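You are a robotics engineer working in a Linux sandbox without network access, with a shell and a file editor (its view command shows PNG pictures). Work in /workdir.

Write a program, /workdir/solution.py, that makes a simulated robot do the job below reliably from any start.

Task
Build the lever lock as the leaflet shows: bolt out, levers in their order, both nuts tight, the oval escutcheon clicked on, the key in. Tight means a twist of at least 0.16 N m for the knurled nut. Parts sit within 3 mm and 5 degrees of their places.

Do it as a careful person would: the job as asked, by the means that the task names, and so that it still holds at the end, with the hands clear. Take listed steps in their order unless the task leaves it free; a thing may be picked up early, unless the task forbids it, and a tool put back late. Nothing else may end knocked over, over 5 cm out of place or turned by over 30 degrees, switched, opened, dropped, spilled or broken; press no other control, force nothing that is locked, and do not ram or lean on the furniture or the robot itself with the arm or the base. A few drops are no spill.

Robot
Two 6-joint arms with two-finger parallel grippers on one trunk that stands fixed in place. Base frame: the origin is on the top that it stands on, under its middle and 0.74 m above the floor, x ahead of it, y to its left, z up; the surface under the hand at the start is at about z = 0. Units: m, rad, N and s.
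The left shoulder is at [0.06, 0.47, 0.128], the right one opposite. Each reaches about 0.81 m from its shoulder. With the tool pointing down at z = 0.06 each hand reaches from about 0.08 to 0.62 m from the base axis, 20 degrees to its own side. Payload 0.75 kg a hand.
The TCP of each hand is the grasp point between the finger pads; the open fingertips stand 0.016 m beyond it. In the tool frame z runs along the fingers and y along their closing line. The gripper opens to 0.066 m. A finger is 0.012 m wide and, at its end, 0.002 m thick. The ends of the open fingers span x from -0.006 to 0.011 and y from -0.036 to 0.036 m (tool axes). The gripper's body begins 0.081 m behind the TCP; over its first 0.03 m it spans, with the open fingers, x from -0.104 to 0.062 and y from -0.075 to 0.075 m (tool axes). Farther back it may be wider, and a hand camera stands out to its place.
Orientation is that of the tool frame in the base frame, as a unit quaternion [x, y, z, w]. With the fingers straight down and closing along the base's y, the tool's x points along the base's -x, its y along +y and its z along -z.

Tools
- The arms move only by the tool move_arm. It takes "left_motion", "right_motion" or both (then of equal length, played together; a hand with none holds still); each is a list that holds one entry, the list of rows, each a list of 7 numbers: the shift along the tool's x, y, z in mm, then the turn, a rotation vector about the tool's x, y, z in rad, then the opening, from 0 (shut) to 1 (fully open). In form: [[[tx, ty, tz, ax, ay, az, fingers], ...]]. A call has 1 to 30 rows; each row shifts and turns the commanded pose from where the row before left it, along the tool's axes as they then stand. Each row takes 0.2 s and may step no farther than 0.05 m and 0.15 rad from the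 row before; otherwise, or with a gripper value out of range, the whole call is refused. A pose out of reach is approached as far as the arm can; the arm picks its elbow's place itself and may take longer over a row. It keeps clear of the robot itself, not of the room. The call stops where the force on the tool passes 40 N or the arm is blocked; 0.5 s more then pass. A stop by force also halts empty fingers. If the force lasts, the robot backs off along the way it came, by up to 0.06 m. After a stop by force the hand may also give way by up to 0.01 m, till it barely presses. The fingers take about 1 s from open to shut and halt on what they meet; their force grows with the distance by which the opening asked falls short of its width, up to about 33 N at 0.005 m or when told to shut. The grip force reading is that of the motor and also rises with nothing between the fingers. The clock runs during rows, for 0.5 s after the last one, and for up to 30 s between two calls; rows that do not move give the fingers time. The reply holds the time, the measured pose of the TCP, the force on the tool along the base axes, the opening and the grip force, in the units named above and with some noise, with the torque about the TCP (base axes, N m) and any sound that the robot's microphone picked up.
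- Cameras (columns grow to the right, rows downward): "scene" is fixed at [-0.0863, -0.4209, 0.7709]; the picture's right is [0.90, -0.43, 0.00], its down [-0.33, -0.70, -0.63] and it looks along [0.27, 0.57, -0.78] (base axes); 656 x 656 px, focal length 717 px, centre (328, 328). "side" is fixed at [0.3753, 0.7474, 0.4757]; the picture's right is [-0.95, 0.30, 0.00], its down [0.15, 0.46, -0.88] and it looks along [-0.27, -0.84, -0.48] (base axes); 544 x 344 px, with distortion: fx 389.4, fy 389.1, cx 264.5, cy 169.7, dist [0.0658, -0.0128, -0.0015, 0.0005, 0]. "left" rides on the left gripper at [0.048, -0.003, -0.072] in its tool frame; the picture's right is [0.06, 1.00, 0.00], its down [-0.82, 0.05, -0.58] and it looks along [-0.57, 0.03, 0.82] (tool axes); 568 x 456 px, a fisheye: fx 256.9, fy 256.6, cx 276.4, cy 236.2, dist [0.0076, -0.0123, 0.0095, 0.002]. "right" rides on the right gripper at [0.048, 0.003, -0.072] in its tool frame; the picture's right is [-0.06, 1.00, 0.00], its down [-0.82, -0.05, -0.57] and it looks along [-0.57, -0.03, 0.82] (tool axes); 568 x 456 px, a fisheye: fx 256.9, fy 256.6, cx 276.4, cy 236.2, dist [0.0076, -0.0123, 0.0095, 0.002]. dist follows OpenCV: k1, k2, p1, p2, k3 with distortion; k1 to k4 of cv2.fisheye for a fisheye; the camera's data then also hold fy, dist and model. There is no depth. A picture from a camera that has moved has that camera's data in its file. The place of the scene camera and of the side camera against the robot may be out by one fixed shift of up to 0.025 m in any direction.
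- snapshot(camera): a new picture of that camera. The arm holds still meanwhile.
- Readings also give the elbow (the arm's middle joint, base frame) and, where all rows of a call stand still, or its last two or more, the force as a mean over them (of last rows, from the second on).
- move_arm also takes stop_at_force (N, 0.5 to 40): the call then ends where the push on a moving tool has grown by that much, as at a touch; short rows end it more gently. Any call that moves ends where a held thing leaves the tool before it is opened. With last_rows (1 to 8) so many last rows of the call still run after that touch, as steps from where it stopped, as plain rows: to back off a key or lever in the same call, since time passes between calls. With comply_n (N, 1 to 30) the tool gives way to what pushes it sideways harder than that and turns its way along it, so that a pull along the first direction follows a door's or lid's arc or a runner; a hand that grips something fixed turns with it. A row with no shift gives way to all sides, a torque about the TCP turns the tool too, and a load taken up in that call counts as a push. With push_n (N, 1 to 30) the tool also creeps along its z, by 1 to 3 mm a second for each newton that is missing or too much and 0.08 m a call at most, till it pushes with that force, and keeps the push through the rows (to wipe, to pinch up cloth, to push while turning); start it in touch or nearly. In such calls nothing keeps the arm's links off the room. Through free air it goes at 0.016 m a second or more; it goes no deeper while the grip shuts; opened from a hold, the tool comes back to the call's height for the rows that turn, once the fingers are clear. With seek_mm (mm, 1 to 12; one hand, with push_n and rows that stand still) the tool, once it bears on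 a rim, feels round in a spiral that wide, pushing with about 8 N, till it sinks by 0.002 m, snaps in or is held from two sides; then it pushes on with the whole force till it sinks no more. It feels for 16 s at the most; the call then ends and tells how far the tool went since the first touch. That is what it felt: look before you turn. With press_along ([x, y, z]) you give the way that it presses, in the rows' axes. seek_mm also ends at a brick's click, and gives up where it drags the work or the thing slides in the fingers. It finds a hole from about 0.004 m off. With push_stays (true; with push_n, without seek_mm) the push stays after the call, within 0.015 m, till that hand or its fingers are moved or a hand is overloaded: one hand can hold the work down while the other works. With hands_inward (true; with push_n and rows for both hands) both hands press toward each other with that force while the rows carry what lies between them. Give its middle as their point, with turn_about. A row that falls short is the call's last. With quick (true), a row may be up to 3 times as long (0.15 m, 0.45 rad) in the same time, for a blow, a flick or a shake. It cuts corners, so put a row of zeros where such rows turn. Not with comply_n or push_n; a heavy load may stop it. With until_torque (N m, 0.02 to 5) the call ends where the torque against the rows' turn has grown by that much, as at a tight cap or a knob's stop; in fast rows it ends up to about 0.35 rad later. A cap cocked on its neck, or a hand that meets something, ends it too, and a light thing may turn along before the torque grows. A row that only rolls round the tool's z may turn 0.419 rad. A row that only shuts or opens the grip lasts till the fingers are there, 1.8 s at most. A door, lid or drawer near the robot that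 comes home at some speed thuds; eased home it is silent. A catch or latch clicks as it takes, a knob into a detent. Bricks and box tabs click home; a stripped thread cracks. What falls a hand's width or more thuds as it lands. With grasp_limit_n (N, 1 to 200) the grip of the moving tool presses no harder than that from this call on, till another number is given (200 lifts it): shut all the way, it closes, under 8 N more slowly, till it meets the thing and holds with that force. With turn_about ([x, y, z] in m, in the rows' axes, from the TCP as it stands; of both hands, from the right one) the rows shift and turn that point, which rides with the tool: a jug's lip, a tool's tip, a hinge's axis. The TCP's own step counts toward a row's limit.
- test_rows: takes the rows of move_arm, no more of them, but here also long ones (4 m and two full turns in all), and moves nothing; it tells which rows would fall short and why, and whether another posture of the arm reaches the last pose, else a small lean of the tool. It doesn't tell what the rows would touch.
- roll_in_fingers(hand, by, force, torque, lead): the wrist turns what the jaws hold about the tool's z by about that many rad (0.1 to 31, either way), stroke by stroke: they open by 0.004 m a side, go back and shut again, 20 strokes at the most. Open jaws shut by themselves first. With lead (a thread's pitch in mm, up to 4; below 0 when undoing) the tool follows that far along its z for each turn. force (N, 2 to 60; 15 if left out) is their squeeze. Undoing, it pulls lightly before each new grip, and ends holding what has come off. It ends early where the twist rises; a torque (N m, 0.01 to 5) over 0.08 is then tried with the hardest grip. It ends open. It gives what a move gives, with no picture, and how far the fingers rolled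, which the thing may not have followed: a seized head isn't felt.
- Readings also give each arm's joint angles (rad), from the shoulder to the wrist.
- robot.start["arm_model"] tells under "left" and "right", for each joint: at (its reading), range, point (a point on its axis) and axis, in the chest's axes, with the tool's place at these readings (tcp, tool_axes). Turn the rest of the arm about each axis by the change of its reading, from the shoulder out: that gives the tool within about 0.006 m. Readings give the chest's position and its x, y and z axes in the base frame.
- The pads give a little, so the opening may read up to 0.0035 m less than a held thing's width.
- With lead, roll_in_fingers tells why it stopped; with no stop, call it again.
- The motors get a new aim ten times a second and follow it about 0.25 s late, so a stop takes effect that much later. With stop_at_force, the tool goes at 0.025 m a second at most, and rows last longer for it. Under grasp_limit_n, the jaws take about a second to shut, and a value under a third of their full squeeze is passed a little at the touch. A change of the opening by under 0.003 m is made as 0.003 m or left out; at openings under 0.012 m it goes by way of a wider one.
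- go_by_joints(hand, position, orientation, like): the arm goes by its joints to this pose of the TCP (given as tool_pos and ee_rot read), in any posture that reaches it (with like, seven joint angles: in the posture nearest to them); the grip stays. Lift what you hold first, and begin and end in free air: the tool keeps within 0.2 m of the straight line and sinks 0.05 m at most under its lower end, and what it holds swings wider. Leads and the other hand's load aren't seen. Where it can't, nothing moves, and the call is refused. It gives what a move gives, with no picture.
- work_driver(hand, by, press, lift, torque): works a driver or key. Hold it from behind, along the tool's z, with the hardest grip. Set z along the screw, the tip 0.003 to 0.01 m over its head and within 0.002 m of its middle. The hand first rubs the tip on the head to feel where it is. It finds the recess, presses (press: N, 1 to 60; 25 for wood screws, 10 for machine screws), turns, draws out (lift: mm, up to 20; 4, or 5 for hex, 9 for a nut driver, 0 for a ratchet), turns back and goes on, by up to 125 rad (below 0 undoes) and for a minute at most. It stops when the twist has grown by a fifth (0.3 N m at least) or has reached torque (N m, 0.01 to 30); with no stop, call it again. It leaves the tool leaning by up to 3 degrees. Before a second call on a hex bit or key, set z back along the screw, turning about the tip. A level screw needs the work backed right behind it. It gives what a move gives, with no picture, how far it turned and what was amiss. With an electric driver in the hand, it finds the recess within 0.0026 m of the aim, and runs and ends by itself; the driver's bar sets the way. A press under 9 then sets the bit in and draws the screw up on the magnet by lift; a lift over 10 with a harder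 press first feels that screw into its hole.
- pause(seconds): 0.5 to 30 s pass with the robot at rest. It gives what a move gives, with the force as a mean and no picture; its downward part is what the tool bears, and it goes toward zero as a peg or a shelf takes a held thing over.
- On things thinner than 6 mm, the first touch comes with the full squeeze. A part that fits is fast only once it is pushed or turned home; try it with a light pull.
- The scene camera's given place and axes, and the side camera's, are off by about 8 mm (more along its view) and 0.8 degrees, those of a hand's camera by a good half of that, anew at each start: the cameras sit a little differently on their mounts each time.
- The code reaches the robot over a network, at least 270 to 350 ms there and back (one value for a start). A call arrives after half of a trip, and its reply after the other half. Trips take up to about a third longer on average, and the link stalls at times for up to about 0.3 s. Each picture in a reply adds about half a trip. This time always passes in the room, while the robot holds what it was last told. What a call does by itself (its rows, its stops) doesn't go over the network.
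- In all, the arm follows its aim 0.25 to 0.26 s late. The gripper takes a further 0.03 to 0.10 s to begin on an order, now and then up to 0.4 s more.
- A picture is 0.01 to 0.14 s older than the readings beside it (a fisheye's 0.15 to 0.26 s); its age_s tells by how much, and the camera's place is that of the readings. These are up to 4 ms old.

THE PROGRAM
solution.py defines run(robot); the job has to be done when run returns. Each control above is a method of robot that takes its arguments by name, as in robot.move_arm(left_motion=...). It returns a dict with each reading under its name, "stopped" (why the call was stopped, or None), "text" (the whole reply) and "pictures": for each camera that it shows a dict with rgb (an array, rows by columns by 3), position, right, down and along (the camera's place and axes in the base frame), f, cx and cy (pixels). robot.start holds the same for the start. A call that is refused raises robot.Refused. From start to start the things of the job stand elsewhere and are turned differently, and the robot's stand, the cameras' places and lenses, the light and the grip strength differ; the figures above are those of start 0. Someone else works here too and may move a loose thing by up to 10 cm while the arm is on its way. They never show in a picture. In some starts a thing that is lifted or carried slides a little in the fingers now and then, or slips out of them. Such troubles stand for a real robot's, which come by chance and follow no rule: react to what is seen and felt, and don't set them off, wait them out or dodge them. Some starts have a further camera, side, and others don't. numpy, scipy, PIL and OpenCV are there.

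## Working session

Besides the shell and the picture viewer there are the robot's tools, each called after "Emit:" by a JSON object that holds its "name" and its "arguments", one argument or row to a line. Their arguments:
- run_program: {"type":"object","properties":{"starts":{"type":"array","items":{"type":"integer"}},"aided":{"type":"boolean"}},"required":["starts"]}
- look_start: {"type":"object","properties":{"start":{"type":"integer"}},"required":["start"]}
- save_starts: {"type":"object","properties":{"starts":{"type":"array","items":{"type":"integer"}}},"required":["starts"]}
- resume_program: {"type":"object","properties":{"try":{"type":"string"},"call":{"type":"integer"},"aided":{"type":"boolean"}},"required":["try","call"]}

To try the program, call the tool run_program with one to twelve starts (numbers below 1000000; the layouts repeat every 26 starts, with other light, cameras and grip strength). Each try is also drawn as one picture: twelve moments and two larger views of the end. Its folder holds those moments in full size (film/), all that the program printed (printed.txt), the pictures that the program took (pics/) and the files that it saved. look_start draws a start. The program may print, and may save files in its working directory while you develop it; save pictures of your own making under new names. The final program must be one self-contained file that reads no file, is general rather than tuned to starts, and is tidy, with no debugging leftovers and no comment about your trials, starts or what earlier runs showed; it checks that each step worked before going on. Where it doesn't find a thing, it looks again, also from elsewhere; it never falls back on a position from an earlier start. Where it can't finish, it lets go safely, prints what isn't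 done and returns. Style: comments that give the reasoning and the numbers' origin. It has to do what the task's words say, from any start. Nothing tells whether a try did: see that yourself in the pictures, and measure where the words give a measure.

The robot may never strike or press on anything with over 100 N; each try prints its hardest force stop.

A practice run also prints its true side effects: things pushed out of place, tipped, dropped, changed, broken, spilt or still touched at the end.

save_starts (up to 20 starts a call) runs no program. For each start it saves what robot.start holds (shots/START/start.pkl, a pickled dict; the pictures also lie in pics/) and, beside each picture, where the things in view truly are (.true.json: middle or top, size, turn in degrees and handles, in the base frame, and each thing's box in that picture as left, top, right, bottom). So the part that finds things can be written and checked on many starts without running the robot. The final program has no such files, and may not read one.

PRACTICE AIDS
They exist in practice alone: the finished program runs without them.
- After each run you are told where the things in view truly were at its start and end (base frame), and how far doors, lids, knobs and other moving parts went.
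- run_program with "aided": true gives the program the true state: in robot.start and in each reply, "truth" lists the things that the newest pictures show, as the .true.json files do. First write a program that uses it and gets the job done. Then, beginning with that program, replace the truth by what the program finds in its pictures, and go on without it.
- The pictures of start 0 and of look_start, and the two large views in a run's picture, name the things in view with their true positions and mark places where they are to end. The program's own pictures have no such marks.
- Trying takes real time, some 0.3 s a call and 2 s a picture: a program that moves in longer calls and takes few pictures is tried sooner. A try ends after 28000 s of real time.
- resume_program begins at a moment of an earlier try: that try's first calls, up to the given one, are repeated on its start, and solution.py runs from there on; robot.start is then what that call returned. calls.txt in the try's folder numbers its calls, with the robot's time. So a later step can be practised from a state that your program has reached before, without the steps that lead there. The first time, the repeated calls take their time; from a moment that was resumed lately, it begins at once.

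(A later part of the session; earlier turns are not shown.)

```bash
cd /workdir && cat src/m_handling.py src/n_steps.py
```

```text
# --------------------------------------------------------------------------------------
# Handling
# --------------------------------------------------------------------------------------

# How far a part may be from where it is expected: mm along and degrees about x, y and z.
AT_REST = (5, 5, 2, 1.5, 1.5, 6)
JUST_SEEN = (1.5, 1.5, 1.5, 1, 1, 2)
ON_ITS_PINS = (0.5, 0.5, 4, 2, 2, 3)
ON_A_RIM = (3, 3, 1.5, 3, 3, 5)
IN_HAND = (1, 0.7, 1, 1, 2, 1.5)        # in the tool's axes, at the pads
SLID = (6, 1, 6, 3, 10, 3)
TWISTED = (8, 2, 6, 6, 10, 10)


def slid_poses(view, shape, T, pads, others, twists):
    """For each swing of a held part about the pads and each twist, the likeliest slide between them."""
    shifts = grid(np.arange(-9, 9.1, 0.75), [0], np.arange(-5, 9.1, 0.7)) @ pads[:3, :3].T
    for twist, angle in itertools.product(twists, (0, 3, -3, 6, -6, 10, -10, 14, -14, 19, -19, 24, -24, 30, -30)):
        swung = pads @ turn(Y, angle) @ turn(Z, twist) @ inverse(pads) @ T
        outline = index, pixels, _, weights = view.outline(shape, swung, others)
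        if len(index):
            slides = view.project(carry(swung, shape.points[index]) + shifts[:, None]) - pixels
            scores = view.matches(outline, slides, 1) / weights.sum() - 0.005 * np.linalg.norm(shifts, axis=1)
            yield pose(shifts[scores.argmax()]) @ swung


def check_hand(scene, arm):
    """Sees how the part sits in the fingers. It is taken to sit as before, unless it is seen
    clearly better once it has slid between the pads or swung about them. Tells whether it is
    made out well enough to go by."""
    part = arm.held
    if not arm.holds:
        raise Trouble("the %s slipped out of the fingers" % part.name)
    view, others = scene.look(arm), scene.things(part)
    pads, prior = arm.tool @ shift(PAD, 0, TIP - 3), arm.tool @ inverse(arm.anchor)
    firm = doubt(IN_HAND, inverse(prior) @ pads)
    found = fit(part.shape, part.pose, [view], firm, prior=prior, others=others)
    # Where its sides are not parallel, a slide twists it too, and the pads come nearer together.
    twisted = part.name != "key" and (abs(arm.opening - arm.anchor_opening) > 0.5 or found.support < 0.55)
    loose = doubt(TWISTED if twisted else SLID, inverse(prior) @ pads)
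    part.pose = found.pose
    if part.name == "key":          # its round bow rolls between the pads at a touch
        rolls = {a: shift(z=70) @ turn(Y, a) @ shift(z=-70) for a in range(-30, 31, 1)}
        roll = rolls[max(rolls, key=lambda a: view.evidence(part.shape, part.pose @ rolls[a], others) - abs(a))]
        arm.anchor, prior = inverse(roll) @ arm.anchor, prior @ roll
        part.pose = fit(part.shape, part.pose @ roll, [view], firm, prior=prior, others=others).pose
    best = view.evidence(part.close_up, part.pose, others)
    best += 30 + 0.3 * max(best, 0)
    for T in slid_poses(view, part.close_up, prior, pads, others, (0, 5, -5, 10, -10) if twisted else (0,)):
        T = fit(part.close_up, T, [view], loose, (3, 2, 1.5)[not twisted:], prior, others).pose
        mm, degrees = gap(pads, T @ inverse(prior) @ pads)
        evidence = view.evidence(part.close_up, T, others) - 3 * mm - 2 * degrees
        if evidence > best:
            best, part.pose = evidence, T
            arm.anchor, arm.anchor_opening = inverse(T) @ arm.tool, arm.opening
    arm.hold = inverse(part.pose) @ arm.tool
    return part.name == "key" or fit(part.shape, part.pose, [view], firm, (1.5,), others=others).support > 0.48


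def check_place(scene, arm, part, first):
    """Sees where exactly the part lies under the hand; gives by how much (mm, degrees) that differs."""
    view = scene.look(arm)
    found = scene.track(part, [view], part.pose, *((AT_REST, 24) if first else (JUST_SEEN, 8)))
    if first:
        rate(part, found, [Foreground(view, scene.ground())], scene.relief(part), scene.things(part))
    # From close by, the upright key mirrors what is round it, so that few of its edges show.
    if found.rating < PLAUSIBLE - 0.1 and found.support < (0.3 if in_holder(part, found.pose) else 0.55):
        raise Trouble("the %s is not where it was" % part.name)
    before, part.pose = part.pose, part.levelled(found.pose)
    return part.apart(before, part.pose)


def pick(scene, part, take):
    arm = take.arm
    part.pose, arm.fingers = part.pose @ take.alike, take.opening
    for _ in range(3):
        scene.travel(arm, above(part.pose @ take.hold, LOOK))
        if max(check_place(scene, arm, part, True)) < 8:
            break
    arm.reach(above(part.pose @ take.hold, 12), 2.2)
    check_place(scene, arm, part, False)
    relief = scene.relief(part)
    rise = relief.rise(relief.settled(part.shape, part.pose) @ take.hold, (take.grip.width - 2, take.opening))
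    tool = above(part.pose @ take.hold, np.clip(rise + take.grip.clear, 0, 2))
    if all(arm.reach(tool, within, stride=6) > within + 1.5 for within in (1.0, 1.5, 2.0)):
        raise Trouble("the fingers do not get down beside the " + part.name)
    # The pads will centre the part between them and turn it square to them.
    miss = as_step(inverse(part.pose @ take.hold) @ arm.tool)
    arm.grip(0)
    arm.held, arm.width, arm.anchor_opening = part, take.grip.width, arm.opening
    arm.hold = arm.anchor = take.hold @ as_pose(miss * (1, 0, 1, 0, 1, 0))
    if not arm.holds:
        raise Trouble("the grip missed the " + part.name)
    arm.reach(above(arm.tool, 40 if in_holder(part, part.pose) else 20), stride=8)
    check_hand(scene, arm)
    arm.anchor = arm.hold


def withdraw(arm, height=35):
    """Takes the hand straight up, as far towards that height as it reaches."""
    target = next(filter(arm.line, (above(arm.tool, share * height) for share in (1, 0.75, 0.5, 0.25))), None)
    if target is not None:
        arm.reach(target, 5, stride=10)


def let_go(scene, arm, spare):
    scene.carry_along(arm)
    arm.grip(arm.width + spare)
    arm.held = None
    withdraw(arm)
    arm.grip(WIDEST)


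def set_down(scene, arm, put):
    part = arm.held
    scene.travel(arm, above(put @ arm.hold, 12))
    check_hand(scene, arm)
    tool = put @ arm.hold
    arm.reach(above(tool, 5), 1.5)
    arm.reach(above(tool, max(scene.relief(part).rise(tool, (arm.width - 3, arm.width + 10)), -1)), stride=3, touching=True)
    let_go(scene, arm, 10)
    part.pose = put


def fetch(scene, part):
    """Gets the part into a hand, held so that it can be seated; gives that arm, or None if the
    part has fallen into its place."""
    for _ in range(7):
        # The first pictures, from afar, are only trusted for a part that can lie but one way.
        sure = not part.upset and part.pose is not None and (len(part.rests) == 1 or in_holder(part, part.pose))
        take = plan(scene, part) if sure else None
        if take is None:
            find(scene, part)
            if part.is_seated(part.pose, part.pinned):
                return None
            take = plan(scene, part)
        if take is None:
            raise Trouble("no way to take the " + part.name)
        part.failures.append(part.pose @ take.alike @ take.hold)
        pick(scene, part, take)
        part.failures.pop()
        if take.put is None:
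            return take.arm
        set_down(scene, take.arm, take.put)
        part.pose = take.ends
    raise Trouble("the %s does not come to lie upright" % part.name)


def wiggle(arm, seat, hold, radius):
    """Rubs a part over its seat, at the height at which it is held up and with a light push, in
    circles that grow and shrink, so that it finds its way in."""
    # Levelling a tilted part must not press it down; and a push far from the pads would tip it.
    level, path = shift(z=max((arm.tool - seat @ hold)[2, 3], (arm.tool @ inverse(hold) - seat)[2, 3])) @ seat, []
    newtons = 2 if np.hypot(*carry(hold, (PAD, 0, TIP))[:2]) > 40 else 4
    for a in np.linspace(0, 10 * np.pi, 51):
        size = radius * np.sin(a / 10)
        at = level @ shift(size * np.cos(a), size * np.sin(a)) @ turn(Z, 0.7 * size * np.sin(0.6 * a))
        path.append(arm.solve(at @ hold, arm.q, 0.1))
    if all(q is not None for q in path):
        arm.follow(np.array(path) + arm.push(newtons), stride=radius, touching=True)


def align(scene, arm, hover):
    """Brings the held part to the pose over its seat, as exactly as friction allows."""
    for _ in range(6 if arm.held.name == "key" else 3):
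        arm.reach(hover @ arm.hold, 0.8)
        clear = check_hand(scene, arm)
        off = as_step(inverse(hover) @ arm.held.pose)
        if clear and np.hypot(*off[:2]) < 0.9 and np.abs(off[3:]).max() < 1:
            return
    if not clear:
        raise Trouble("it is not clear how the %s sits in the fingers" % arm.held.name)


def sink(scene, arm, seat, height):
    """Lowers the held part to that height over its seat; tells whether it got there."""
    part, aim = arm.held, shift(z=height) @ seat
    short = 7 if part.name == "key" and height < 6 else 1.5         # a key that far in slides the rest by itself
    for radius in (0,) if part.name == "key" else (0, 1.4, 2.4):      # rubbing would only lever the key round
        if radius:
            wiggle(arm, seat, arm.hold, radius)
        arm.reach(aim @ arm.hold, stride=4, touching=True)
        check_hand(scene, arm)
        off = as_step(inverse(aim) @ part.pose)
        if off[2] < short and np.hypot(*off[3:5]) < 3:
            return True
    return False


def lead_in(scene, arm):
    """Takes the held part over its pins or into its hole, down to where it is let go."""
    part = arm.held
    for _ in range(8 if part.name == "key" else 5):
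        cost, seat, drop = seating(arm, part, arm.hold, arm.width, scene.relief(part), 1.5)
        if cost == np.inf:
            raise Trouble("the %s cannot be seated as it is held" % part.name)
        hover = shift(z=part.entry + (3 if arm is scene.left else 6)) @ seat
        if part.name == "cap":      # it will hide the case, so the hand takes its bearings beside it
            scene.travel(arm, shift(0, -50, 5) @ hover @ arm.hold)
            scene.look(arm)
        if max(gap(part.pose, hover)) > 8:
            scene.travel(arm, shift(z=5) @ hover @ arm.hold)
            check_hand(scene, arm)
        align(scene, arm, hover)
        if part.name == "nut":      # it only goes as far as the thread's start
            drop = THREAD
        heights = [h for h in (part.entry - 7, part.entry - 16) if h > drop + 3] + [drop]
        if all(sink(scene, arm, seat, height) for height in heights):
            return seat, drop
        arm.reach(shift(z=hover[2, 3] - part.pose[2, 3]) @ arm.tool, 3, stride=6)
        check_hand(scene, arm)
    raise Trouble("the %s does not go in" % part.name)


def get_rid_of(scene, arm):
    """Sets the held part down: the key into its holder if it can, anything else on a free place,
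    as nearly flat as the hand can lay it, or in the last resort right where it is."""
    part, relief = arm.held, scene.relief(arm.held, planning=True)
    if part.name == "key" and strain(arm, shift(*HOLDER) @ arm.hold, 40) < np.inf:
        scene.travel(arm, shift(*HOLDER, 36) @ arm.hold)
        for _ in range(4):
            align(scene, arm, shift(*HOLDER, 30))
            if sink(scene, arm, shift(*HOLDER), 20) and sink(scene, arm, shift(*HOLDER), 2):
                return let_go(scene, arm, 12)
            arm.reach(above(arm.tool, 10), 3)
    turned = pose(axes=part.pose[:3, :3])
    options = [(setting(arm, put, arm.hold, arm.width, relief, 15) + gap(put, part.pose)[1] / 30 + extra, put)
               for rest, extra in [(rest, 0) for rest in part.rests[part.name == "key":]] + [(turned, 8)]
               for put in stages(part, rest, relief)]
    for cost, put in sorted(options, key=lambda option: option[0])[:20:4]:
        with contextlib.suppress(NoWay):
            if cost < np.inf:
                return set_down(scene, arm, put)
    arm.reach(relief.lowered(part.shape, part.pose) @ arm.hold, stride=4, touching=True)
    let_go(scene, arm, 10)


def put_away(scene, arm):
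    """After trouble: frees the hand, and sets down what it still holds."""
    part = arm.held
    scene.carry_along(arm)
    if arm.holds:
        withdraw(arm, max(RIM + 20 - carry(part.pose, part.shape.corners)[:, 2].min(), 1))
        check_hand(scene, arm)
        get_rid_of(scene, arm)
    elif arm not in scene.parked:
        if part:                    # it will have fallen straight down
            part.pose = scene.relief(part).lowered(part.shape, part.pose)
        arm.held = None
        arm.grip(max(arm.opening + 4, arm.fingers))
        if arm.tool[2, 3] < 65:
            withdraw(arm, 70 - arm.tool[2, 3])

# --------------------------------------------------------------------------------------
# The leaflet's steps
# --------------------------------------------------------------------------------------

TWIST = 0.25                        # N m; 0.16 is asked for, and the reading is good to about 0.05


def check_seat(scene, arm, part, pinned):
    """Makes sure that the part is down in its place; if one picture leaves doubt, by more.
    Gives the pose at which it is seen."""
    seat = min((part.seat @ alike for alike in part.alike), key=lambda T: gap(T, part.pose)[1])
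    views = []
    for view in itertools.chain([scene.look(arm)], looks(scene, carry(seat, part.shape.middle), 62)):
        views.append(view)
        found = scene.track(part, views, seat, *((ON_ITS_PINS, 8) if pinned else (ON_A_RIM, 16)))
        part.pose, part.placed = found.pose, found.support > 0.45 and part.is_seated(found.pose, pinned)
        if part.placed:
            part.pose = seat
            return found.pose
        if len(views) == 3:
            break
    raise Trouble("the %s is not down in its place" % part.name)


def place(scene, arm, part):
    """From the hand into the lock. A nut stays in the fingers, on top of its stud."""
    if arm is None:                 # it seems to have got there by itself
        scene.use(scene.left)
        check_seat(scene, scene.left, part, part.pinned)
        return
    seat, drop = lead_in(scene, arm)
    arm.heard = ""
    if part.name == "nut":
        arm.held, part.placed = None, True
        return
    if part.name == "bolt":
        # The levers' gates only go over its stump if it is right out, with its slot's end at the pivot.
        arm.reach(shift(0, 1.2, drop) @ seat @ arm.hold, stride=2, touching=True)
    let_go(scene, arm, 12 if part.name in ("cap", "key") else 3)       # there is little room in the case
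    if part.name != "escutcheon":
        check_seat(scene, arm, part, part.pinned)


def screw_down(scene, nut):
    """Rolls the nut down its stud, about six turns, till it holds against the twist and a further
    try gets no farther than the pads slip."""
    arm, width, has_held = scene.left, nut.grips[0].width, False
    for _ in range(6):
        # The hand wanders a little with each stroke, so it is set true on the stud before each call.
        on_stud = shift(z=nut.pose[2, 3] - nut.seat[2, 3]) @ nut.seat
        tool = on_stud @ turn(Z, yaw_of(arm.tool @ DOWN)) @ nut.grips[0].holds[0]
        if gap(arm.tool, tool)[0] > 10:
            arm.fingers = width + 12
            scene.travel(arm, above(tool, 15))
        if arm.fingers > 0:
            arm.reach(tool, 1.0, stride=4)
        reply = arm.read(scene.robot.roll_in_fingers(hand=arm.hand, by=20, force=15, lead=PITCH, torque=TWIST))
        arm.fingers, arm.slack = arm.opening, np.zeros(6)
        if arm.opening < width + 4:     # a tight nut can lever the fingers off, so that they shut
            arm.grip(width + 12)
        sunk = min(reply["fingers rolled"] * PITCH / (2 * np.pi), on_stud[2, 3] - nut.seat[2, 3])
        found = scene.track(nut, [scene.look(arm)], shift(z=-sunk) @ on_stud, ON_ITS_PINS, 8)
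        nut.pose, nut.placed = found.pose, found.support > 0.4
        if not nut.placed:
            raise Trouble("the nut has come off its stud")
        if has_held and reply["fingers rolled"] < 4:
            withdraw(arm)
            arm.grip(WIDEST)
            try:
                return check_seat(scene, arm, nut, pinned=True)
            finally:                # it is on its thread, whatever is seen
                nut.placed = True
        has_held = "torque asked for" in (reply["stopped"] or "")
    raise Trouble("the nut does not come tight")


def click_on(scene, part):
    """The escutcheon may lie on the rim of its recess, which is only 0.7 mm wider all round. Two
    fingertips, set beside the ends of its slot, rub it in lightly and then press till it snaps."""
    arm = scene.left
    seen = check_seat(scene, arm, part, pinned=False)
    tips = min((downward(0, 0, 3, yaw) @ shift(-PAD, 0, -TIP) for yaw in (90, -90)),
               key=lambda T: strain(arm, part.pose @ T, 30) + gap(part.pose @ T, arm.tool)[1] / 90)
    if "snap" not in arm.heard:
        arm.fingers, on_it = 27, shift(*seen[:2, 3], part.seat[2, 3]) @ turn(Z, yaw_of(seen)) @ tips
        scene.travel(arm, above(on_it, 12))
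        scene.look(arm)
        arm.reach(above(on_it, 4), 1.0)
        arm.reach(above(on_it, -1.5), stride=3, touching=True)
        wiggle(arm, part.pose, tips, 3)
        for newtons in (15, 22, 28, 34):
            if "snap" not in arm.heard:
                arm.press(newtons)
        withdraw(arm)
        arm.grip(WIDEST)
    if "snap" not in arm.heard:
        raise Trouble("the escutcheon does not click on")
    check_seat(scene, arm, part, pinned=True)


def assemble(scene, part):
    """One step, taken up again from wherever the part has got to if something goes wrong."""
    for _ in range(8):
        try:
            for arm in scene.arms if part.upset else ():
                put_away(scene, arm)
            if not part.placed:
                place(scene, fetch(scene, part), part)
            if part.name == "nut":
                screw_down(scene, part)
            if part.name == "escutcheon":
                click_on(scene, part)
            return True
        except Trouble as trouble:
            print("Trouble:", trouble)
            part.upset = True
    return False


def run(robot):
    scene = Scene(robot)
    to_do = list(scene.parts)
    try:
        survey(scene)
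        while to_do and assemble(scene, to_do[0]):
            part = to_do.pop(0)
            if part.name == "cap":
                scene.fix(part)
    except (Trouble, robot.Refused) as trouble:
        print("Trouble:", trouble)
    for arm in scene.arms:
        try:
            put_away(scene, arm)
            scene.park(arm)
        except (Trouble, robot.Refused) as trouble:
            print("Trouble:", trouble)
    print("Not done: " + ", ".join(part.name for part in to_do) if to_do else "The lock is built.")
```

```bash
cd /workdir && cat src/f_arm.py && cat dev.py && cat ex/drop.py && cat s24.py s30.py s31.py
```

```text
# --------------------------------------------------------------------------------------
# An arm: where its tool truly is, and how to get it somewhere in spite of friction
# --------------------------------------------------------------------------------------

# Friction holds a joint until its command is this far ahead (rad); measured by reversing it.
BAND = np.array([6, 9, 7, 2.5, 2, 6]) / 1000
STIFFNESS = np.array([200, 280, 175, 80, 80, 80])       # N m per rad, from pushes on the cap
LEVERAGE = np.array([400, 400, 350, 200, 200, 60])      # mm that the work moves per rad, roughly
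STRAIGHT = 0.27                     # the robot stretches its elbow no farther than this (rad)
WANDER = 0.003                      # the part of a reading's error that changes with posture (rad)
UPSET = np.diag(np.r_[3, 3, 1, [0.006] * 6, [WANDER] * 6] ** 2)     # added doubt when the board is not where expected


class Trouble(Exception):
    """A step did not go as it should."""


class NoWay(Trouble):
    """The hand cannot get there from where it is."""


class Arm:
    """The true joint angles are taken as the readings plus a fixed and a wandering error. A
    Kalman filter learns both, and where the base stands, from every picture of the board."""

    def __init__(self, robot, hand):
        self.robot, self.hand = robot, hand
        self.chain = Chain(robot.start, hand)
        self.mount = None           # the camera's pose in the tool frame
        self.state = np.r_[0, 0, TABLE, np.zeros(12)]
        self.cov = np.diag(np.r_[30, 30, 3, [0.03] * 6, [WANDER] * 6] ** 2)
        self.band, self.slack = BAND.copy(), np.zeros(6)
        self.fingers = WIDEST       # the opening asked for
        self.held = self.hold = self.width = None       # a part, the tool's pose in its frame, its width
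        self.anchor = None          # that pose as it was first seen, or last seen to change
        self.anchor_opening = None  # and the opening then
        self.heard = ""
        self.read(robot.start)
        self.q_seen = self.q

    def read(self, reply):
        # The tool's position is given more finely than the angles are, so it refines them.
        q = np.array(reply[self.hand + "_joint angles"])[MOVING]
        T, J = self.chain.jacobian(q)
        self.q = q + np.linalg.pinv(J[:3]) @ (1000 * np.array(reply[self.hand + "_tool_pos"]) - T[:3, 3])
        self.opening = 1000 * reply[self.hand + "_opening"]
        self.heard += str(reply.get("heard") or "")
        return reply

    def fading(self, q):
        """How much of the wandering error that was seen last still holds at q."""
        apart = (q - self.q_seen) ** 2
        return np.exp(-np.sqrt(apart + 0.2 * apart[:5].sum()) / 0.5)

    def error(self, q):
        return self.state[3:9] + self.fading(q) * self.state[9:]

    def tool_at(self, q):
        return pose(self.state[:3]) @ self.chain.forward(q + self.error(q))

    @property
    def tool(self):
        return self.tool_at(self.q)

    def solve(self, target, near=None, room=1, opening=None):
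        """The readings at which the tool is truly at the target, or None. Only the posture with
        the elbow up and the wrist bent down is used. Plans keep well away from limits and
        straight joints, so that corrections, which ask for less `room`, are always possible."""
        chain = self.chain
        target = pose(-self.state[:3]) @ target
        if near is None:
            near = np.array([chain.zero[0], 0.2, 1.4, 0, 1.5, 0])
            T, points, axes = chain.spread(near)
            now, then = T[:3, 3] - points[0], (target @ shift(z=-200))[:3, 3] - points[0]
            near[0] += axes[0, 2] * np.arctan2(cross2(now, then), now[:2] @ then[:2])
            T, _, axes = chain.spread(near)
            near[5] = axes[5] @ T[:3, 2] * np.radians(yaw_of(inverse(T) @ target))
        q = chain.solve(target, near)
        if q is None:
            return None
        q = q - self.error(q - self.error(q))
        q[5] = np.radians(wrap(np.degrees(q[5])))
        spare = np.minimum(q - chain.limits[:, 0], chain.limits[:, 1] - q).min()
        spares = spare / 0.06, (q[2] - STRAIGHT) / 0.16, q[4] / 0.15, (2.3 - abs(q[3])) / 0.4, self.clearance(q, opening) / 8
        return q if min(spares) > room else None

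    def clearance(self, q, opening=None):
        """How many mm the hand is from its own shoulder, and the forearm from the trunk, as the
        robot reckons it."""
        tool, joints, _ = self.chain.spread(q)
        points = carry(tool, np.vstack([*both_fingers(FINGER, opening or self.fingers or self.opening), GUARDED]))
        out = np.linalg.norm(points[:, :2] - joints[0, :2], axis=1)
        forearm = np.linalg.norm(np.linspace(joints[2], joints[4], 12)[:, :2], axis=1).min() - 45
        return min(forearm, *(np.maximum(out - radius, points[:, 2] - height).min() for radius, height in SHOULDER))

    def line(self, target, start=None, step=8):
        """Joint angles along the straight line from `start` to the target, or None."""
        path = [self.q if start is None else start]
        here = self.tool_at(path[0])
        way = as_step(inverse(here) @ target)
        count = int(np.linalg.norm(way) / step) + 1
        for i in range(count):
            path.append(self.solve(here @ as_pose(way * (i + 1) / count), path[-1], 0.1))
            if path[-1] is None or np.abs(path[-1] - path[-2]).max() > 0.6:
                return None
        return path[1:]

    def play(self, commands, **options):
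        """Sends the arm through the joint commands, of which the first is the present one.
        Gives whether they ran to their end."""
        poses = [self.chain.forward(command) for command in commands]
        steps = [as_step(inverse(a) @ b) for a, b in zip(poses, poses[1:])]
        rows = [np.r_[step[:3], np.radians(step[3:]), min(self.fingers / WIDEST, 1)].tolist() for step in steps]
        for i in range(0, len(rows), 30):
            reply = self.read(self.robot.move_arm(**{self.hand + "_motion": [rows[i:i + 30]]}, **options))
            if reply["stopped"] or "out of reach" in reply["text"]:
                return False
        return True

    def follow(self, path, stride=30, touching=False, **options):
        """Moves along a path of joint angles, eased at both ends, `stride` mm a row at most.
        Each moving joint's command runs ahead by its friction band and falls back at the end,
        so that the joint does not creep on. Gives whether the move ran to its end."""
        path = np.array([self.q, *path])
        moving = np.ptp(path, axis=0) * LEVERAGE > 0.12
        path[:, ~moving] = self.q[~moving]
        steps = np.array([gap(*map(self.chain.forward, pair)) for pair in zip(path, path[1:])])
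        # A row may turn by 8.6 degrees, which is worth 50 mm of shift.
        covered = np.r_[0, np.cumsum(np.maximum(steps[:, 0], 5.8 * steps[:, 1]) + 1e-6)]
        count = int(1.5 * covered[-1] / stride) + 2
        part = np.linspace(0, 1, count + 1)
        rows = np.column_stack([np.interp(covered[-1] * part ** 2 * (3 - 2 * part), covered, q) for q in path.T])
        ways = np.sign(np.diff(rows, axis=0))
        ahead = rows + self.band * np.vstack([ways[0], ways])
        done = self.play([self.q + self.slack, *ahead, ahead[-1], path[-1]], **options)
        miss = path[-1] - self.q
        if not done:
            self.slack = np.zeros(6)
        elif touching:
            self.slack = miss
        else:                       # a long move's miss is mostly the command's drift, a short one's friction
            friction = np.interp(covered[-1], (3, 30), (0.65, 0.25))
            self.slack = np.clip(np.where(moving, friction, 1) * miss, -self.band, self.band)
            self.band = np.clip(self.band + 0.17 * np.clip(miss * ways[-1], -0.003, 0.003), 0.4 * BAND, 2 * BAND)
        return done

    def reach(self, target, within=np.inf, **options):
        """Goes straight to the target, and corrects till the readings are `within` mm of it; height
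        and turn count half. It stops trying when something is in the way. Gives what is left."""
        miss = np.inf
        for _ in range(4):
            path = self.line(target)
            if path is None:
                raise Trouble("out of the %s arm's reach" % self.hand)
            if not self.follow(path, **options):
                raise Trouble("the %s hand was stopped" % self.hand)
            tool, before = self.tool, miss
            miss = np.linalg.norm([*(tool - target)[:3, 3] * (1, 1, 0.5), 0.5 * gap(tool, target)[1]])
            if miss < within or miss > max(0.8 * before, 2.5):
                break
        return miss

    def push(self, newtons):
        """How far the joints' commands have to be ahead for the tool to push straight down. As the
        joints are not equally soft, a command straight below it would also shove it sideways."""
        return -self.chain.jacobian(self.q)[1][2] * newtons / 1000 / STIFFNESS

    def press(self, newtons):
        start, command = self.q + self.slack, self.q + self.push(newtons)
        done = self.play([*np.linspace(start, command, 5), command, command, command])
        self.slack = (command - self.q) * done

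    def grip(self, opening):
        self.fingers = float(np.clip(opening, 0, WIDEST))
        self.play([self.q + self.slack] * 4)

    @property
    def holds(self):
        """Whether the part is still between the pads, which give by up to 3.5 mm."""
        return self.held is not None and self.opening > 1 and abs(self.opening + 1 - self.width) < 5

    def snapshot(self):
        return View(self.robot.snapshot(camera=self.hand)["pictures"][self.hand])

    def place(self, view):
        """Gives a picture just taken its camera's pose in the world."""
        view.pose = self.tool @ self.mount
        blank_fingers(view, self.tool, self.opening)
        return view

    def doubts(self, extra=0):
        """Brings the filter to the present posture. Gives how the world seems to move with each
        of the filter's unknowns, and the covariance of that seeming pose."""
        fade = np.r_[np.ones(9), self.fading(self.q)]
        self.state, self.q_seen = fade * self.state, self.q
        self.cov = np.outer(fade, fade) * self.cov + np.diag(WANDER ** 2 * (1 - fade ** 2))
        _, points, axes = self.chain.spread(self.q + self.error(self.q))
        twists = np.vstack([np.cross(points + self.state[:3], axes).T, np.degrees(axes.T)])
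        H = -np.c_[np.eye(6, 3), twists, twists]
        return H, H @ (self.cov + extra) @ H.T + doubt((0.1, 0.1, 0.1, 0.05, 0.05, 0.05), self.tool)

    def learn(self, view, world):
        """Takes in a fit of the world's fixed things to a picture just taken."""
        H, cov = self.doubts()
        gain = self.cov @ H.T @ np.linalg.inv(cov)
        self.cov = self.cov - gain @ (cov - world.cov) @ gain.T
        camera = inverse(world.pose) @ view.pose
        for _ in range(2):          # twice, as large first errors are not linear
            self.state = self.state + gain @ as_step(self.tool @ self.mount @ inverse(camera))
        view.pose = self.tool @ self.mount
import pickle,glob,sys,os
_src=sorted(glob.glob('/workdir/src/[a-y]_*.py'))
for _f in _src: exec(compile(open(_f).read(),_f,'exec'))
from mont import mont
from logs import pics,bgr
np.set_printoptions(precision=2, suppress=True, linewidth=170)
def rect(v,T,x0,x1,y0,y1,sc=8,grid=10):
    """top view of plane z=0 of frame T; picture up = +x, left = +y"""
    xs=np.arange(x1,x0,-1/sc); ys=np.arange(y1,y0,-1/sc)
    P=np.stack([*np.meshgrid(xs,ys,indexing='ij'),np.zeros((len(xs),len(ys)))],-1)
    im=v.sample(v.rgb,v.project(carry(T,P)),cv2.INTER_CUBIC)
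    im=np.ascontiguousarray(np.clip(im,0,255).astype(np.uint8)[:,:,::-1])
    if grid:
        o=im.copy()
        for x in np.arange(np.ceil(x0/grid)*grid,x1,grid):
            r=int(round((x1-x)*sc)); cv2.line(o,(0,r),(im.shape[1],r),(0,0,255),1); cv2.putText(im,str(int(x)),(0,r-2),0,0.45,(255,255,0),1)
        for y in np.arange(np.ceil(y0/grid)*grid,y1,grid):
            c=int(round((y1-y)*sc)); cv2.line(o,(c,0),(c,im.shape[0]),(0,0,255),1); cv2.putText(im,str(int(y)),(c+2,12),0,0.45,(255,255,0),1)
        im=cv2.addWeighted(im,0.7,o,0.3,0)
    return im
def overlay(v,items,sc=3,crop=None,rot=True,pad=15):
    im=cv2.resize(np.clip(v.rgb,0,255).astype(np.uint8)[:,:,::-1],None,fx=sc,fy=sc,interpolation=cv2.INTER_CUBIC)
    allp=[]
    cols=[(0,0,255),(255,0,255),(0,255,0),(255,255,0),(0,255,255)]
    for k,(sh,T) in enumerate(items):
        s=sh.seen_from(carry(inverse(T),v.eye))
        uv=v.project(carry(T,sh.points[s]))
        if k==0: allp=uv
        for u in uv: cv2.circle(im,tuple(int(round(c*4)) for c in np.clip((u+0.5)*sc-0.5,-1e4,1e4)),4,cols[k%5],-1,cv2.LINE_AA,2)
    if crop is True:
        lo=np.maximum(allp.min(0)-pad,0);hi=allp.max(0)+pad; crop=(lo[0],lo[1],hi[0],hi[1])
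    if crop is not None:
        x0,y0,x1,y1=[int(c*sc) for c in crop]; im=im[y0:y1,x0:x1]
    return cv2.rotate(im,cv2.ROTATE_180) if rot else im
def zoom(v,crop,sc=4,grid=20):
    x0,y0,x1,y1=crop
    im=cv2.resize(np.clip(v.rgb[y0:y1,x0:x1],0,255).astype(np.uint8)[:,:,::-1],None,fx=sc,fy=sc,interpolation=cv2.INTER_CUBIC)
    for x in range(-(-x0//grid)*grid,x1,grid):
        c=int((x-x0+0.5)*sc); cv2.putText(im,str(x),(c+2,12),0,0.45,(255,255,0),1)
        for y in range(-(-y0//grid)*grid,y1,grid):
            r=int((y-y0+0.5)*sc); cv2.drawMarker(im,(c,r),(0,0,255),cv2.MARKER_CROSS,7)
    for y in range(-(-y0//grid)*grid,y1,grid):
        cv2.putText(im,str(y),(0,int((y-y0+0.5)*sc)-2),0,0.45,(255,255,0),1)
    return im
def dark_mask(v,th=62):
    """crude finger mask for offline work"""
    g=cv2.GaussianBlur(v.rgb,(0,0),1.0)
    m=((g.max(2)<th)&((g[...,1]-g[...,0])<4)).astype(np.uint8)
    m=cv2.morphologyEx(m,cv2.MORPH_OPEN,np.ones((5,5),np.uint8))
    n,l=cv2.connectedComponents(m)
    keep=set(l[:,0])|set(l[:,-1])|set(l[-1]); keep.discard(0)
    return np.isin(l,list(keep))
def common_mask(V,th=0.85):
    med=np.percentile(np.array([v.rgb.max(2) for v in V]),75,axis=0)
    m=(med<75).astype(np.uint8)
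    m=cv2.dilate(m,np.ones((7,7),np.uint8))
    for v in V: v.free[m>0]=0
def bundle(make,params,free,obs,rounds=(2,1.5,1.5),fixpose=False,verbose=True,psig=3.0,slack=None,skip=()):
    """make(params,counts)->Shape ; obs: list of [view,T,others]; refines params[free] and each T"""
    p0=dict(params); params=dict(params); glare=np.zeros(len(obs)); T0=[o[1].copy() for o in obs]
    for reach in rounds:
        S=make(params,None)
        dS=[]
        for k in free:
            q=dict(params); q[k]+=0.02; dS.append((make(q,S.counts).points-S.points)/0.02)
        dS=np.array(dS).reshape(len(free),len(S.points),3)
        tr=[]
        for v,T,oth in obs:
            idx,px,n,w=v.outline(S,T,oth); off,f,sg=v.trace(px,n,reach)
            tr.append((idx,n,(px*n).sum(1)+off,w*f,sg))
        dp=np.zeros(len(free)); N=len(free)+7*len(obs)
        for it in range(5):
            H=np.zeros((N,N)); g=np.zeros(N); rms=[]
            pts=S.points+np.tensordot(dp,dS,1)
            for j,(o,(idx,n,aim,w,sg)) in enumerate(zip(obs,tr)):
                v,T,_=o; P=pts[idx]; at=v.project(carry(T,P))
                ac=np.stack([((v.project(carry(T,P+0.05*a))-at)*n).sum(1) for a in (X,Y,Z)],1)/0.05
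                J=np.c_[(dS[:,idx]*ac).sum(2).T,ac,np.radians(np.cross(P,ac)),-sg]
                r=aim-(at*n).sum(1)+glare[j]*sg
                ww=w/(1+(r/(0.3*reach+0.1))**2)**2
                ii=np.r_[np.arange(len(free)),len(free)+7*j+np.arange(7)]
                H[np.ix_(ii,ii)]+=J.T@(J*ww[:,None]); g[ii]+=J.T@(ww*r)
                sl=np.r_[[1e-3]*6 if fixpose else (slack if slack is not None else [50]*6),0.4]
                jj=ii[-7:]; H[jj,jj]+=1/sl**2; g[jj]-=np.r_[as_step(inverse(T0[j])@T),glare[j]]/sl**2
                rms.append(np.sqrt((ww*r*r).sum()/max(ww.sum(),1e-6)))
            for i,k in enumerate(free):
                H[i,i]+=1/psig**2; g[i]-=(params[k]+dp[i]-p0[k])/psig**2
            st=np.linalg.solve(H,g); dp+=st[:len(free)]
            for j,o in enumerate(obs):
                s=st[len(free)+7*j:][:7]; o[1]=o[1]@as_pose(s[:6]); glare[j]+=s[6]
        for i,k in enumerate(free): params[k]+=dp[i]
    sg=np.sqrt(np.diag(np.linalg.inv(H)))
    if verbose:
        print(' '.join(f"{k}={params[k]:.2f}({sg[i]:.2f})" for i,k in enumerate(free)))
        print('rms',np.array(rms),'glare',glare)
    return params
def tool(rep,h='left'): return pose(1000*np.array(rep[h+'_tool_pos']),Rotation.from_quat(rep[h+'_ee_rot']).as_matrix())
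def joints(rep,h='left'): return np.array(rep[h+'_joint angles'])[MOVING]
def startof(s): return pickle.load(open(f'/workdir/shots/{s}/start.pkl','rb'))
def plot(series,size=(560,380),title=''):
    """series: list of (x,y) arrays"""
    im=np.full((size[1],size[0],3),255,np.uint8); xs=np.concatenate([s[0] for s in series]); ys=np.concatenate([s[1] for s in series])
    x0,x1,y0,y1=xs.min(),xs.max(),np.nanmin(ys),np.nanmax(ys); x1+=1e-9; y1+=1e-9
    f=lambda x,y:(int(45+(x-x0)/(x1-x0)*(size[0]-55)),int(size[1]-25-(y-y0)/(y1-y0)*(size[1]-50)))
    def ticks(a,b):
        st=10**np.floor(np.log10((b-a)/4)); st*=[m for m in (1,2,5,10) if (b-a)/st/m<9][0]; return np.arange(np.ceil(a/st)*st,b,st)
    for t in ticks(x0,x1): cv2.line(im,f(t,y0),f(t,y1),(220,220,220)); cv2.putText(im,'%g'%round(t,6),(f(t,y0)[0]-10,size[1]-8),0,.4,(0,0,0))
    for t in ticks(y0,y1): cv2.line(im,f(x0,t),f(x1,t),(220,220,220)); cv2.putText(im,'%g'%round(t,6),(2,f(x0,t)[1]+4),0,.4,(0,0,0))
    for k,(x,y) in enumerate(series):
        c=[(200,0,0),(0,0,220),(0,150,0),(180,0,180),(0,150,200),(0,0,0)][k%6]
        for i in range(len(x)):
            cv2.circle(im,f(x[i],y[i]),2,c,-1)
            if i: cv2.line(im,f(x[i-1],y[i-1]),f(x[i],y[i]),c,1,cv2.LINE_AA)
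    cv2.putText(im,title,(50,15),0,.5,(0,0,0)); return im
def handviews(run,hand=None,pick=None):
    """calibrated views: returns list of (tag,hand,view,last,mount); view.pose = read tool @ true mount"""
    P=pics(run); M={}; out=[]
    for c in ('left','right'):
        Q=[p for p in P if p[1]==c and p[3][c+'_opening']>0.045]
        fs=[]
        for tag,_,p,last in Q[::max(1,len(Q)//4)]:
            v=View(p); f=find_fingers(v,tool(last,c),last[c+'_opening']*1000); fs.append((f.support,inverse(f.pose)@v.pose))
        if fs: M[c]=max(fs,key=lambda x:x[0])[1]
    for i,(tag,c,p,last) in enumerate(P):
        if c not in M or (hand and c!=hand) or (pick is not None and i not in pick): continue
        v=View(p); v.given=v.pose; T=tool(last,c); v.pose=T@M[c]; blank_fingers(v,T,last[c+'_opening']*1000)
        out.append((tag,c,v,last,M[c]))
    return out
def log(run):
    if isinstance(run,int): run=os.path.basename(sorted(glob.glob('/workdir/runs/%03d_*'%run))[0])
    return pickle.load(open(f'/workdir/runs/{run}/log.pkl','rb'))
def viewof(e):
    (c,p),=e['rep']['pictures'].items()
    v=View({**p,'rgb':cv2.imdecode(p['rgb'],1)})
    if 'cam' in e: v.pose=e['cam'].copy(); blank_fingers(v,e['tool'],e['opening'])
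    return v
def img(v,sc=1): return cv2.rotate(cv2.resize(v.rgb.astype(np.uint8)[:,:,::-1],None,fx=sc,fy=sc,interpolation=cv2.INTER_CUBIC),cv2.ROTATE_180)
KIT=kit(); WORLD=Shape(fixture_prisms()+board_prisms())
def show(e,sc=2,crop=None,world=False):
    v=viewof(e); items=[(KIT[i].shape,T) for i,T,s in e.get('fits',[])]
    if world or not items: items.append((WORLD,np.eye(4)))
    return overlay(v,items,sc,crop,pad=40)
def views(run): return [(e,viewof(e)) for e in log(run) if 'cam' in e]
NAMES={'bolt':'lock bolt','cap':'lock cap','nut':'knurled nut','escutcheon':'oval escutcheon','key':'six-lever key'}
def tname(n): return NAMES.get(n,n.replace(' lever','-tipped lever'))
def truths(L):
    """name -> list of (centre in world, yaw, tilt), first seen in the log"""
    T={}
    for e in L:
        for t in e['rep'].get('truth') or []:
            l=T.setdefault(t['name'],[])
            if (t['name']=='knurled nut' and all(np.linalg.norm(np.array(t['centre'])-u['centre'])>0.01 for u in l)) or not l: l.append(t)
    C=np.r_[np.array(T['lever lock case'][0]['centre'][:2])*1000,12]
    return {n:[(np.array(t['centre'])*1000-C,wrap(t['yaw']+90),t.get('tilt',0)) for t in l] for n,l in T.items()}
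def crop_at(v,P,r=30,size=240):
    u=v.project(P); d=np.linalg.norm(P-v.eye); k=r*257/d
    if not v.is_free(u[None])[0]: return None
    M=np.array([[-2*k/size,0,u[0]+k],[0,-2*k/size,u[1]+k]])
    return cv2.warpAffine(v.rgb.astype(np.uint8)[:,:,::-1].copy(),M,(size,size),flags=cv2.INTER_CUBIC|cv2.WARP_INVERSE_MAP)
RUNS=[f'013_start{s}' for s in range(6)]+[f'014_start{s}' for s in (6,13,15,18,19,20,21,28,29,30)]
class FakeRobot:
    def __init__(s,n): s.start=startof(n if os.path.exists(f'/workdir/shots/{n}') else n%26)
def offline(run):
    L=log(run); n=int(run.split('start')[1]); sc=Scene(FakeRobot(n)); V=[(e,viewof(e)) for e in L if 'cam' in e]
    for a in sc.arms:
        E=[e for e,v in V if e['hand']==a.hand]
        if E: e=E[0]; a.mount=e['mount']; a.state[:3]=0; 
    C=np.array((211,80,12) if n%26 in (0,1,6,10,11,13,20,22,23,24) else (261,130,12))
    for a in sc.arms: a.state[:3]=-C
    return sc,V,truths(L)
def state_at(run,n,L=None):
    """the Scene as it was at call number n (1-based, as in the notes)"""
    L=L or log(run); s=int(run.split('start')[1]); sc=Scene(FakeRobot(s))
    for e in L[:n]:
        if 'cam' in e:
            a=sc.left if e['hand']=='left' else sc.right
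            a.mount=e['mount']; a.state=e['state'].copy(); a.q_seen=e['q'].copy(); sc.leaflet=e['leaflet']
            for p,T in zip(sc.parts,e['parts']): p.pose=None if T is None else T.copy()
            for i,T,_ in e['fits']: sc.parts[i].pose=T.copy()
        if 'left_tool_pos' in e['rep']:
            for a in sc.arms: a.read(e['rep'])
    return sc
def work(robot):
    rng=np.random.default_rng(int(abs(robot.start['left_tool_pos'][0])*1e4+abs(robot.start['right_tool_pos'][1])*1e7))
    scene = Scene(robot); survey(scene); bad=[]
    todo={id(p) for p in scene.parts if rng.random()<(0.35 if 'lever' in p.name else 0.6)}
    follow0=Arm.follow
    def follow(arm,path,*a,**k):
        if arm.held and id(arm.held) in todo and len(path)>12 and not a and not k and gap(arm.tool,arm.tool_at(path[-1]))[0]>50:
            todo.discard(id(arm.held)); f=rng.uniform(0.15,0.97)
            follow0(arm,path[:max(int(f*len(path)),2)]); scene.carry_along(arm)
            note('DROP',arm.held.name,where(arm.held)); arm.grip(arm.opening+9); arm.grip(0); return False
        return follow0(arm,path,*a,**k)
    Arm.follow=follow
    global print
    print=lambda *a: (note('PRINT',*a), 'stopped on its way' in str(a) or _print(f'[{len(LOG)}]',*a))
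    for part in scene.parts:
        ok=assemble(scene, part)
        if not ok:
            bad.append(part.name)
            for arm in scene.arms: put_away(scene, arm)
        if part.name=='cap':
            if not ok: break
            scene.fix(part)
    for arm in scene.arms:
        put_away(scene, arm); scene.park(arm)
    print('BAD',bad)
# replay examine with upset on logged snapshots
from dev import *
import time
def rep(run,name,ns,upset=True,L=None):
    L=L or log(run); sc=state_at(run,ns[0],L); p=[p for p in sc.parts if p.name==name][0]; p.upset=upset
    if name in('escutcheon','key'): sc.fix(sc.parts[9]) if sc.parts[9].pose is None or True else 0
    F=[]
    for n in ns:
        e=L[n-1]; F.append(Foreground(viewof(e),sc.ground()))
        T=[t for t in e['rep']['truth'] if t['name']==tname(name)]
        C=[t for x in L for t in x['rep'].get('truth') or [] if t['name']=='lever lock case'][0]
        m=np.array(T[0]['centre'])*1000-np.r_[np.array(C['centre'][:2])*1000,12]
        t0=time.time(); hint=p.pose
        spot=carry(hint,p.mark) if hint is not None and np.linalg.norm(p.middle-m)<25 else m
        fs=examine(p,spot,F,sc.relief(p),sc.things(p),[hint] if hint is not None else [])
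        b=fs[0]; rv=[f for f in fs if p.apart(f.pose,b.pose)[1]>30][:1]
        print(run,n,name,'true',m.round(),T[0]['tilt'],'| best',round(b.rating,2),round(b.support,2),'t%.0f'%tilt_of(b.pose),(carry(b.pose,p.shape.middle)-m).round(1),'rival',[(round(f.rating,2),int(tilt_of(f.pose))) for f in rv],'%.0fs'%(time.time()-t0),flush=True)
    return fs,sc,p
if __name__=='__main__':
    rep(sys.argv[1],sys.argv[2],[int(a) for a in sys.argv[3].split(',')])
# list drops: where it came to lie (truth), calls used, troubles
from dev import *
import re
for d in sorted(glob.glob('runs/%s_*'%sys.argv[1])):
    run=os.path.basename(d); L=log(run); N=open(d+'/notes.txt').read().split('\n')
    marks=[(int(re.match(r'\[(\d+)',l)[1]),l) for l in N if '=====' in l]+[(len(L),'')]
    C=None
    for l in N:
        m=re.match(r'\[(\d+)\] DROP (.*?) \[(.*?)\]',l)
        if not m: continue
        n=int(m[1]); end=min(k for k,_ in marks if k>n); at=np.array(m[3].split(),float); t=None
        for e in L[:end]:
            for x in e['rep'].get('truth') or []:
                if x['name']=='lever lock case' and (C is None or e is L[min(n,len(L)-1)]): C=np.r_[np.array(x['centre'][:2])*1000,12]
        for e in L[n+2:end]:
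            T=[x for x in e['rep'].get('truth') or [] if x['name']==tname(m[2])]
            if T: t=min(T,key=lambda x:np.linalg.norm(np.array(x['centre'])*1000-C-at)); break
        tr=sum('PRINT Trouble' in x and n<int(x[1:x.index(']')])<=end for x in N if x.startswith('['))
        print(run[9:],n,m[2],at.round().astype(int),'->',None if t is None else (np.array(t['centre'])*1000-C).round().astype(int),t and f"y{wrap(t['yaw']+90):.0f} t{t['tilt']}",'calls',end-n,'!'*(tr-1))
# first picture after each given drop, cropped at the part's true place
from dev import *
ims=[]; W=320
for a in sys.argv[1:]:
    s,n=a.split(':'); run=f'024_start{s}' if '_' not in s else s; n=int(n); L=log(run); name=L[n]['tag']
    for i in range(n,len(L)):
        e=L[i]; T=[t for t in e['rep'].get('truth') or [] if t['name']==tname(name)]
        if 'cam' in e and T:
            C=[t for x in L[:i+1] for t in x['rep'].get('truth') or [] if t['name']=='lever lock case'][-1]
            m=np.array(T[0]['centre'])*1000-np.r_[np.array(C['centre'][:2])*1000,12]
            v=viewof(e); v.free[:]=1; im=crop_at(v,m,55,W)
            if im is not None: break
    cv2.putText(im,f'{s}:{i+1} {name}',(4,16),0,0.5,(0,255,255),1); ims.append(im)
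while len(ims)%4: ims.append(ims[0]*0)
cv2.imwrite('v/a.png',np.vstack([np.hstack(ims[i:i+4]) for i in range(0,len(ims),4)]))
```

```bash
cd /workdir && python3 s31.py 100:357 91:370 86:244 90:305 100:36 89:33 84:160 89:208 103:332 87:211 91:303 103:636 && cat src/z_log.py | head -110
```

```text
import pickle,time,traceback,resource
np.set_printoptions(precision=2, suppress=True, linewidth=170)
LOG=[]; NOTES=[]; CTX={'tag':'','t0':time.time()}
def note(*a):
    s=' '.join(str(x) for x in a); NOTES.append(f"[{len(LOG)}] "+s)
_print=print
def print(*a): note('PRINT',*a); _print(f'[{len(LOG)}]',*a)
class Spy:
    def __init__(s,r): s.r=r; s.start=r.start; s.Refused=r.Refused; s.n=0; CTX['truth']=r.start.get('truth')
    def __getattr__(s,k):
        f=getattr(s.r,k)
        def call(**a):
            t=time.time()
            if t-CTX['t0']>CTX.get('budget',6000): raise RuntimeError('budget')
            rep=f(**a); s.n+=1
            e={kk:v for kk,v in rep.items() if kk!='pictures'}
            e['pictures']={c:{**p,'rgb':cv2.imencode('.png',p['rgb'])[1]} for c,p in rep['pictures'].items()}
            LOG.append(dict(kind=k,args=a,rep=e,tag=CTX['tag'],t0=t-CTX['t0'],t1=time.time()-CTX['t0']))
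            if k=='snapshot': CTX['truth']=rep.get('truth')
            if rep.get('stopped'): note('STOPPED',k,rep['stopped'])
            if rep.get('heard'): note('HEARD',rep['heard'])
            if k=='roll_in_fingers': note('rolled',rep.get('fingers rolled'),rep.get('strokes'))
            if 'push_n' in a: note('push',a['push_n'],rep['left_tool_pos'],rep['left_mean force'])
            return rep
        return call
def true_of(part):
    n={'bolt':'lock bolt','cap':'lock cap','nut':'knurled nut','escutcheon':'oval escutcheon','key':'six-lever key'}.get(part.name,part.name.replace(' lever','-tipped lever'))
    T=[t for t in (CTX['truth'] or []) if t['name']==n]
    if not T or 'C' not in CTX: return None
    for t in CTX['truth']:
        if t['name']=='lever lock case': CTX['C']=np.r_[np.array(t['centre'][:2])*1000,12]; CTX['Cy']=wrap(t['yaw']+90)
    a=CTX.get('Cy',0); a=a if abs(a)<20 else 0
    return [(turn(Z,-a)[:3,:3]@(np.array(t['centre'])*1000-CTX['C']),wrap(t['yaw']+90-a),t['tilt']) for t in T]
def tr(part,T):
    ts=true_of(part)
    if not ts or T is None: return ''
    m=carry(T,part.shape.middle); t=min(ts,key=lambda t:np.linalg.norm(t[0]-m))
    return f"| err {np.round(m-t[0],1)} yaw {wrap(yaw_of(T)-t[1]):.1f} tilt {tilt_of(T):.1f}/{t[2]}"
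def where(part): return 'None' if part.pose is None else f'{np.round(part.middle,1)} y{yaw_of(part.pose):.0f} t{tilt_of(part.pose):.0f}'
def hook(cls,name,after,before=None):
    f=getattr(cls,name) if isinstance(cls,type) else cls[name]
    def g(*a,**k):
        if before: before(*a,**k)
        r=f(*a,**k)
        if after: after(r,*a,**k)
        return r
    if isinstance(cls,type): setattr(cls,name,g)
    else: cls[name]=g
G=globals()
def _look(view,scene,arm):
    LOG[-1].update(cam=view.pose.copy(),tool=arm.tool,opening=arm.opening,hand=arm.hand,mount=arm.mount,q=arm.q.copy(),parts=[None if p.pose is None else p.pose.copy() for p in scene.parts],fits=[],leaflet=scene.leaflet,state=arm.state.copy(),hold=arm.hold if arm.held else None)
hook(Scene,'look',_look); hook(Scene,'find_case',_look)
_learn=Arm.learn
def learn(arm,view,world):
    T=arm.tool; _learn(arm,view,world); note(f'  world {world.support:.2f} n{world.count:.0f} jump',as_step(inverse(T)@arm.tool))
Arm.learn=learn
def keep(scene,part,T,s):
    for e in LOG[::-1]:
        if 'fits' in e: e['fits'].append((scene.parts.index(part),T.copy(),s)); break
def _track(f,scene,part,view,guess,*a,**k):
    keep(scene,part,f.pose,f.support)
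    note(f'  track {part.name} {f.support:.2f} n{f.count:.0f} d',as_step(inverse(guess)@f.pose),tr(part,f.pose))
hook(Scene,'track',_track)
_fit=fit
def fit(*a,**k):
    f=_fit(*a,**k); CTX.setdefault('fits',[]).append(f); del CTX['fits'][:-20]; return f
def _hand(r,scene,arm):
    p=arm.held; f=CTX['fits'][-1] if p.name!='key' else [f for f in CTX['fits'] if f.pose is p.pose][0]; keep(scene,p,p.pose,f.support)
    note(f'  hand {p.name} {f.support:.2f} n{f.count:.0f}','SLID' if arm.anchor is not CTX['anchor'] else '','d',as_step(inverse(CTX['hold'])@arm.hold),'seat',as_step(inverse(p.seat)@p.pose),tr(p,p.pose))
hook(G,'check_hand',_hand,lambda scene,arm:CTX.update(hold=arm.hold,anchor=arm.anchor))
def _examine(fs,part,spot,F,*a):
    note(f'  examine {part.name} at',np.round(spot),len(F),[(float(round(f.rating,2)),int(tilt_of(f.pose))) for f in fs[:4]],tr(part,fs[0].pose if fs else None))
hook(G,'examine',_examine)
hook(G,'search',lambda r,scene,part,*a:note('search',part.name,where(part)))
hook(G,'inspect',lambda r,scene,part:(note('inspect',part.name,r,where(part)),r and keep(scene,part,part.pose,1)))
_rate=rate
def rate(*a):
    f=_rate(*a); CTX['rating']=f.rating; return f
hook(G,'check_place',lambda r,scene,arm,part,first:first and note(f'  rating {CTX["rating"]:.2f}'))
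hook(G,'plan',lambda t,scene,part:note('take None') if t is None else note('take',t.arm.hand,f'{t.cost:.1f} lean {lean_of(part.pose@t.alike@t.hold):.0f}',as_step(t.hold),t.opening,None if t.put is None else as_step(t.put),f'{time.time()-CTX["tp"]:.1f}s'),lambda *a:CTX.update(tp=time.time()))
hook(G,'seating',None)
for _n in ('pick','set_down','lead_in','wiggle','check_seat','screw_down','click_on','put_away','find'): hook(G,_n,None,lambda *a,_n=_n,**k:note('--',_n))
def _assemble(scene,part):
    CTX['tag']=part.name; note('=====',part.name,int(time.time()-CTX['t0']),'s')
    if len(LOG): open('notes.txt','w').write('\n'.join(NOTES)+'\n')
hook(G,'assemble',None,_assemble)
_follow=Arm.follow
def follow(arm,path,*a,**k):
    q0=arm.q.copy(); s0=arm.slack.copy(); r=_follow(arm,path,*a,**k); T=arm.tool_at(path[-1]); A=arm.tool
    LOG[-1].update(q0=q0,goal=np.array(path[-1]),q1=arm.q.copy(),band=arm.band.copy(),slack0=s0,touching=k.get('touching',False),hand=arm.hand)
    note(f'move {gap(arm.tool_at(q0),T)[0]:.1f} miss',A[:3,3]-T[:3,3],f'{gap(A,T)[1]:.2f}deg F',LOG[-1]['rep'][arm.hand+'_wrist_force'],f'open {arm.opening:.1f}'); return r
Arm.follow=follow
hook(Arm,'grip',lambda r,arm,o:note('grip',round(o,1),f'-> {arm.opening:.1f}',LOG[-1]['rep'][arm.hand+'_finger_force']))
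hook(Arm,'press',lambda r,arm,n:note('push',n,arm.tool[:3,3],LOG[-1]['rep'].get('left_mean force')))
work=run
def run(robot):
    spy=Spy(robot); t=CTX['t0']=time.time()
    C=[t for t in robot.start.get('truth') or [] if t['name']=='lever lock case']
    if C: CTX['C']=np.r_[np.array(C[0]['centre'][:2])*1000,12]
    try: work(spy)
    except Exception as e: note(traceback.format_exc()); _print('budget' if str(e)=='budget' else traceback.format_exc()[-700:])
    finally:
        pickle.dump(LOG,open('log.pkl','wb')); open('notes.txt','w').write('\n'.join(NOTES)+'\n'); _print('calls',len(LOG),'secs',int(time.time()-t),'MB',resource.getrusage(0).ru_maxrss//1024)
```

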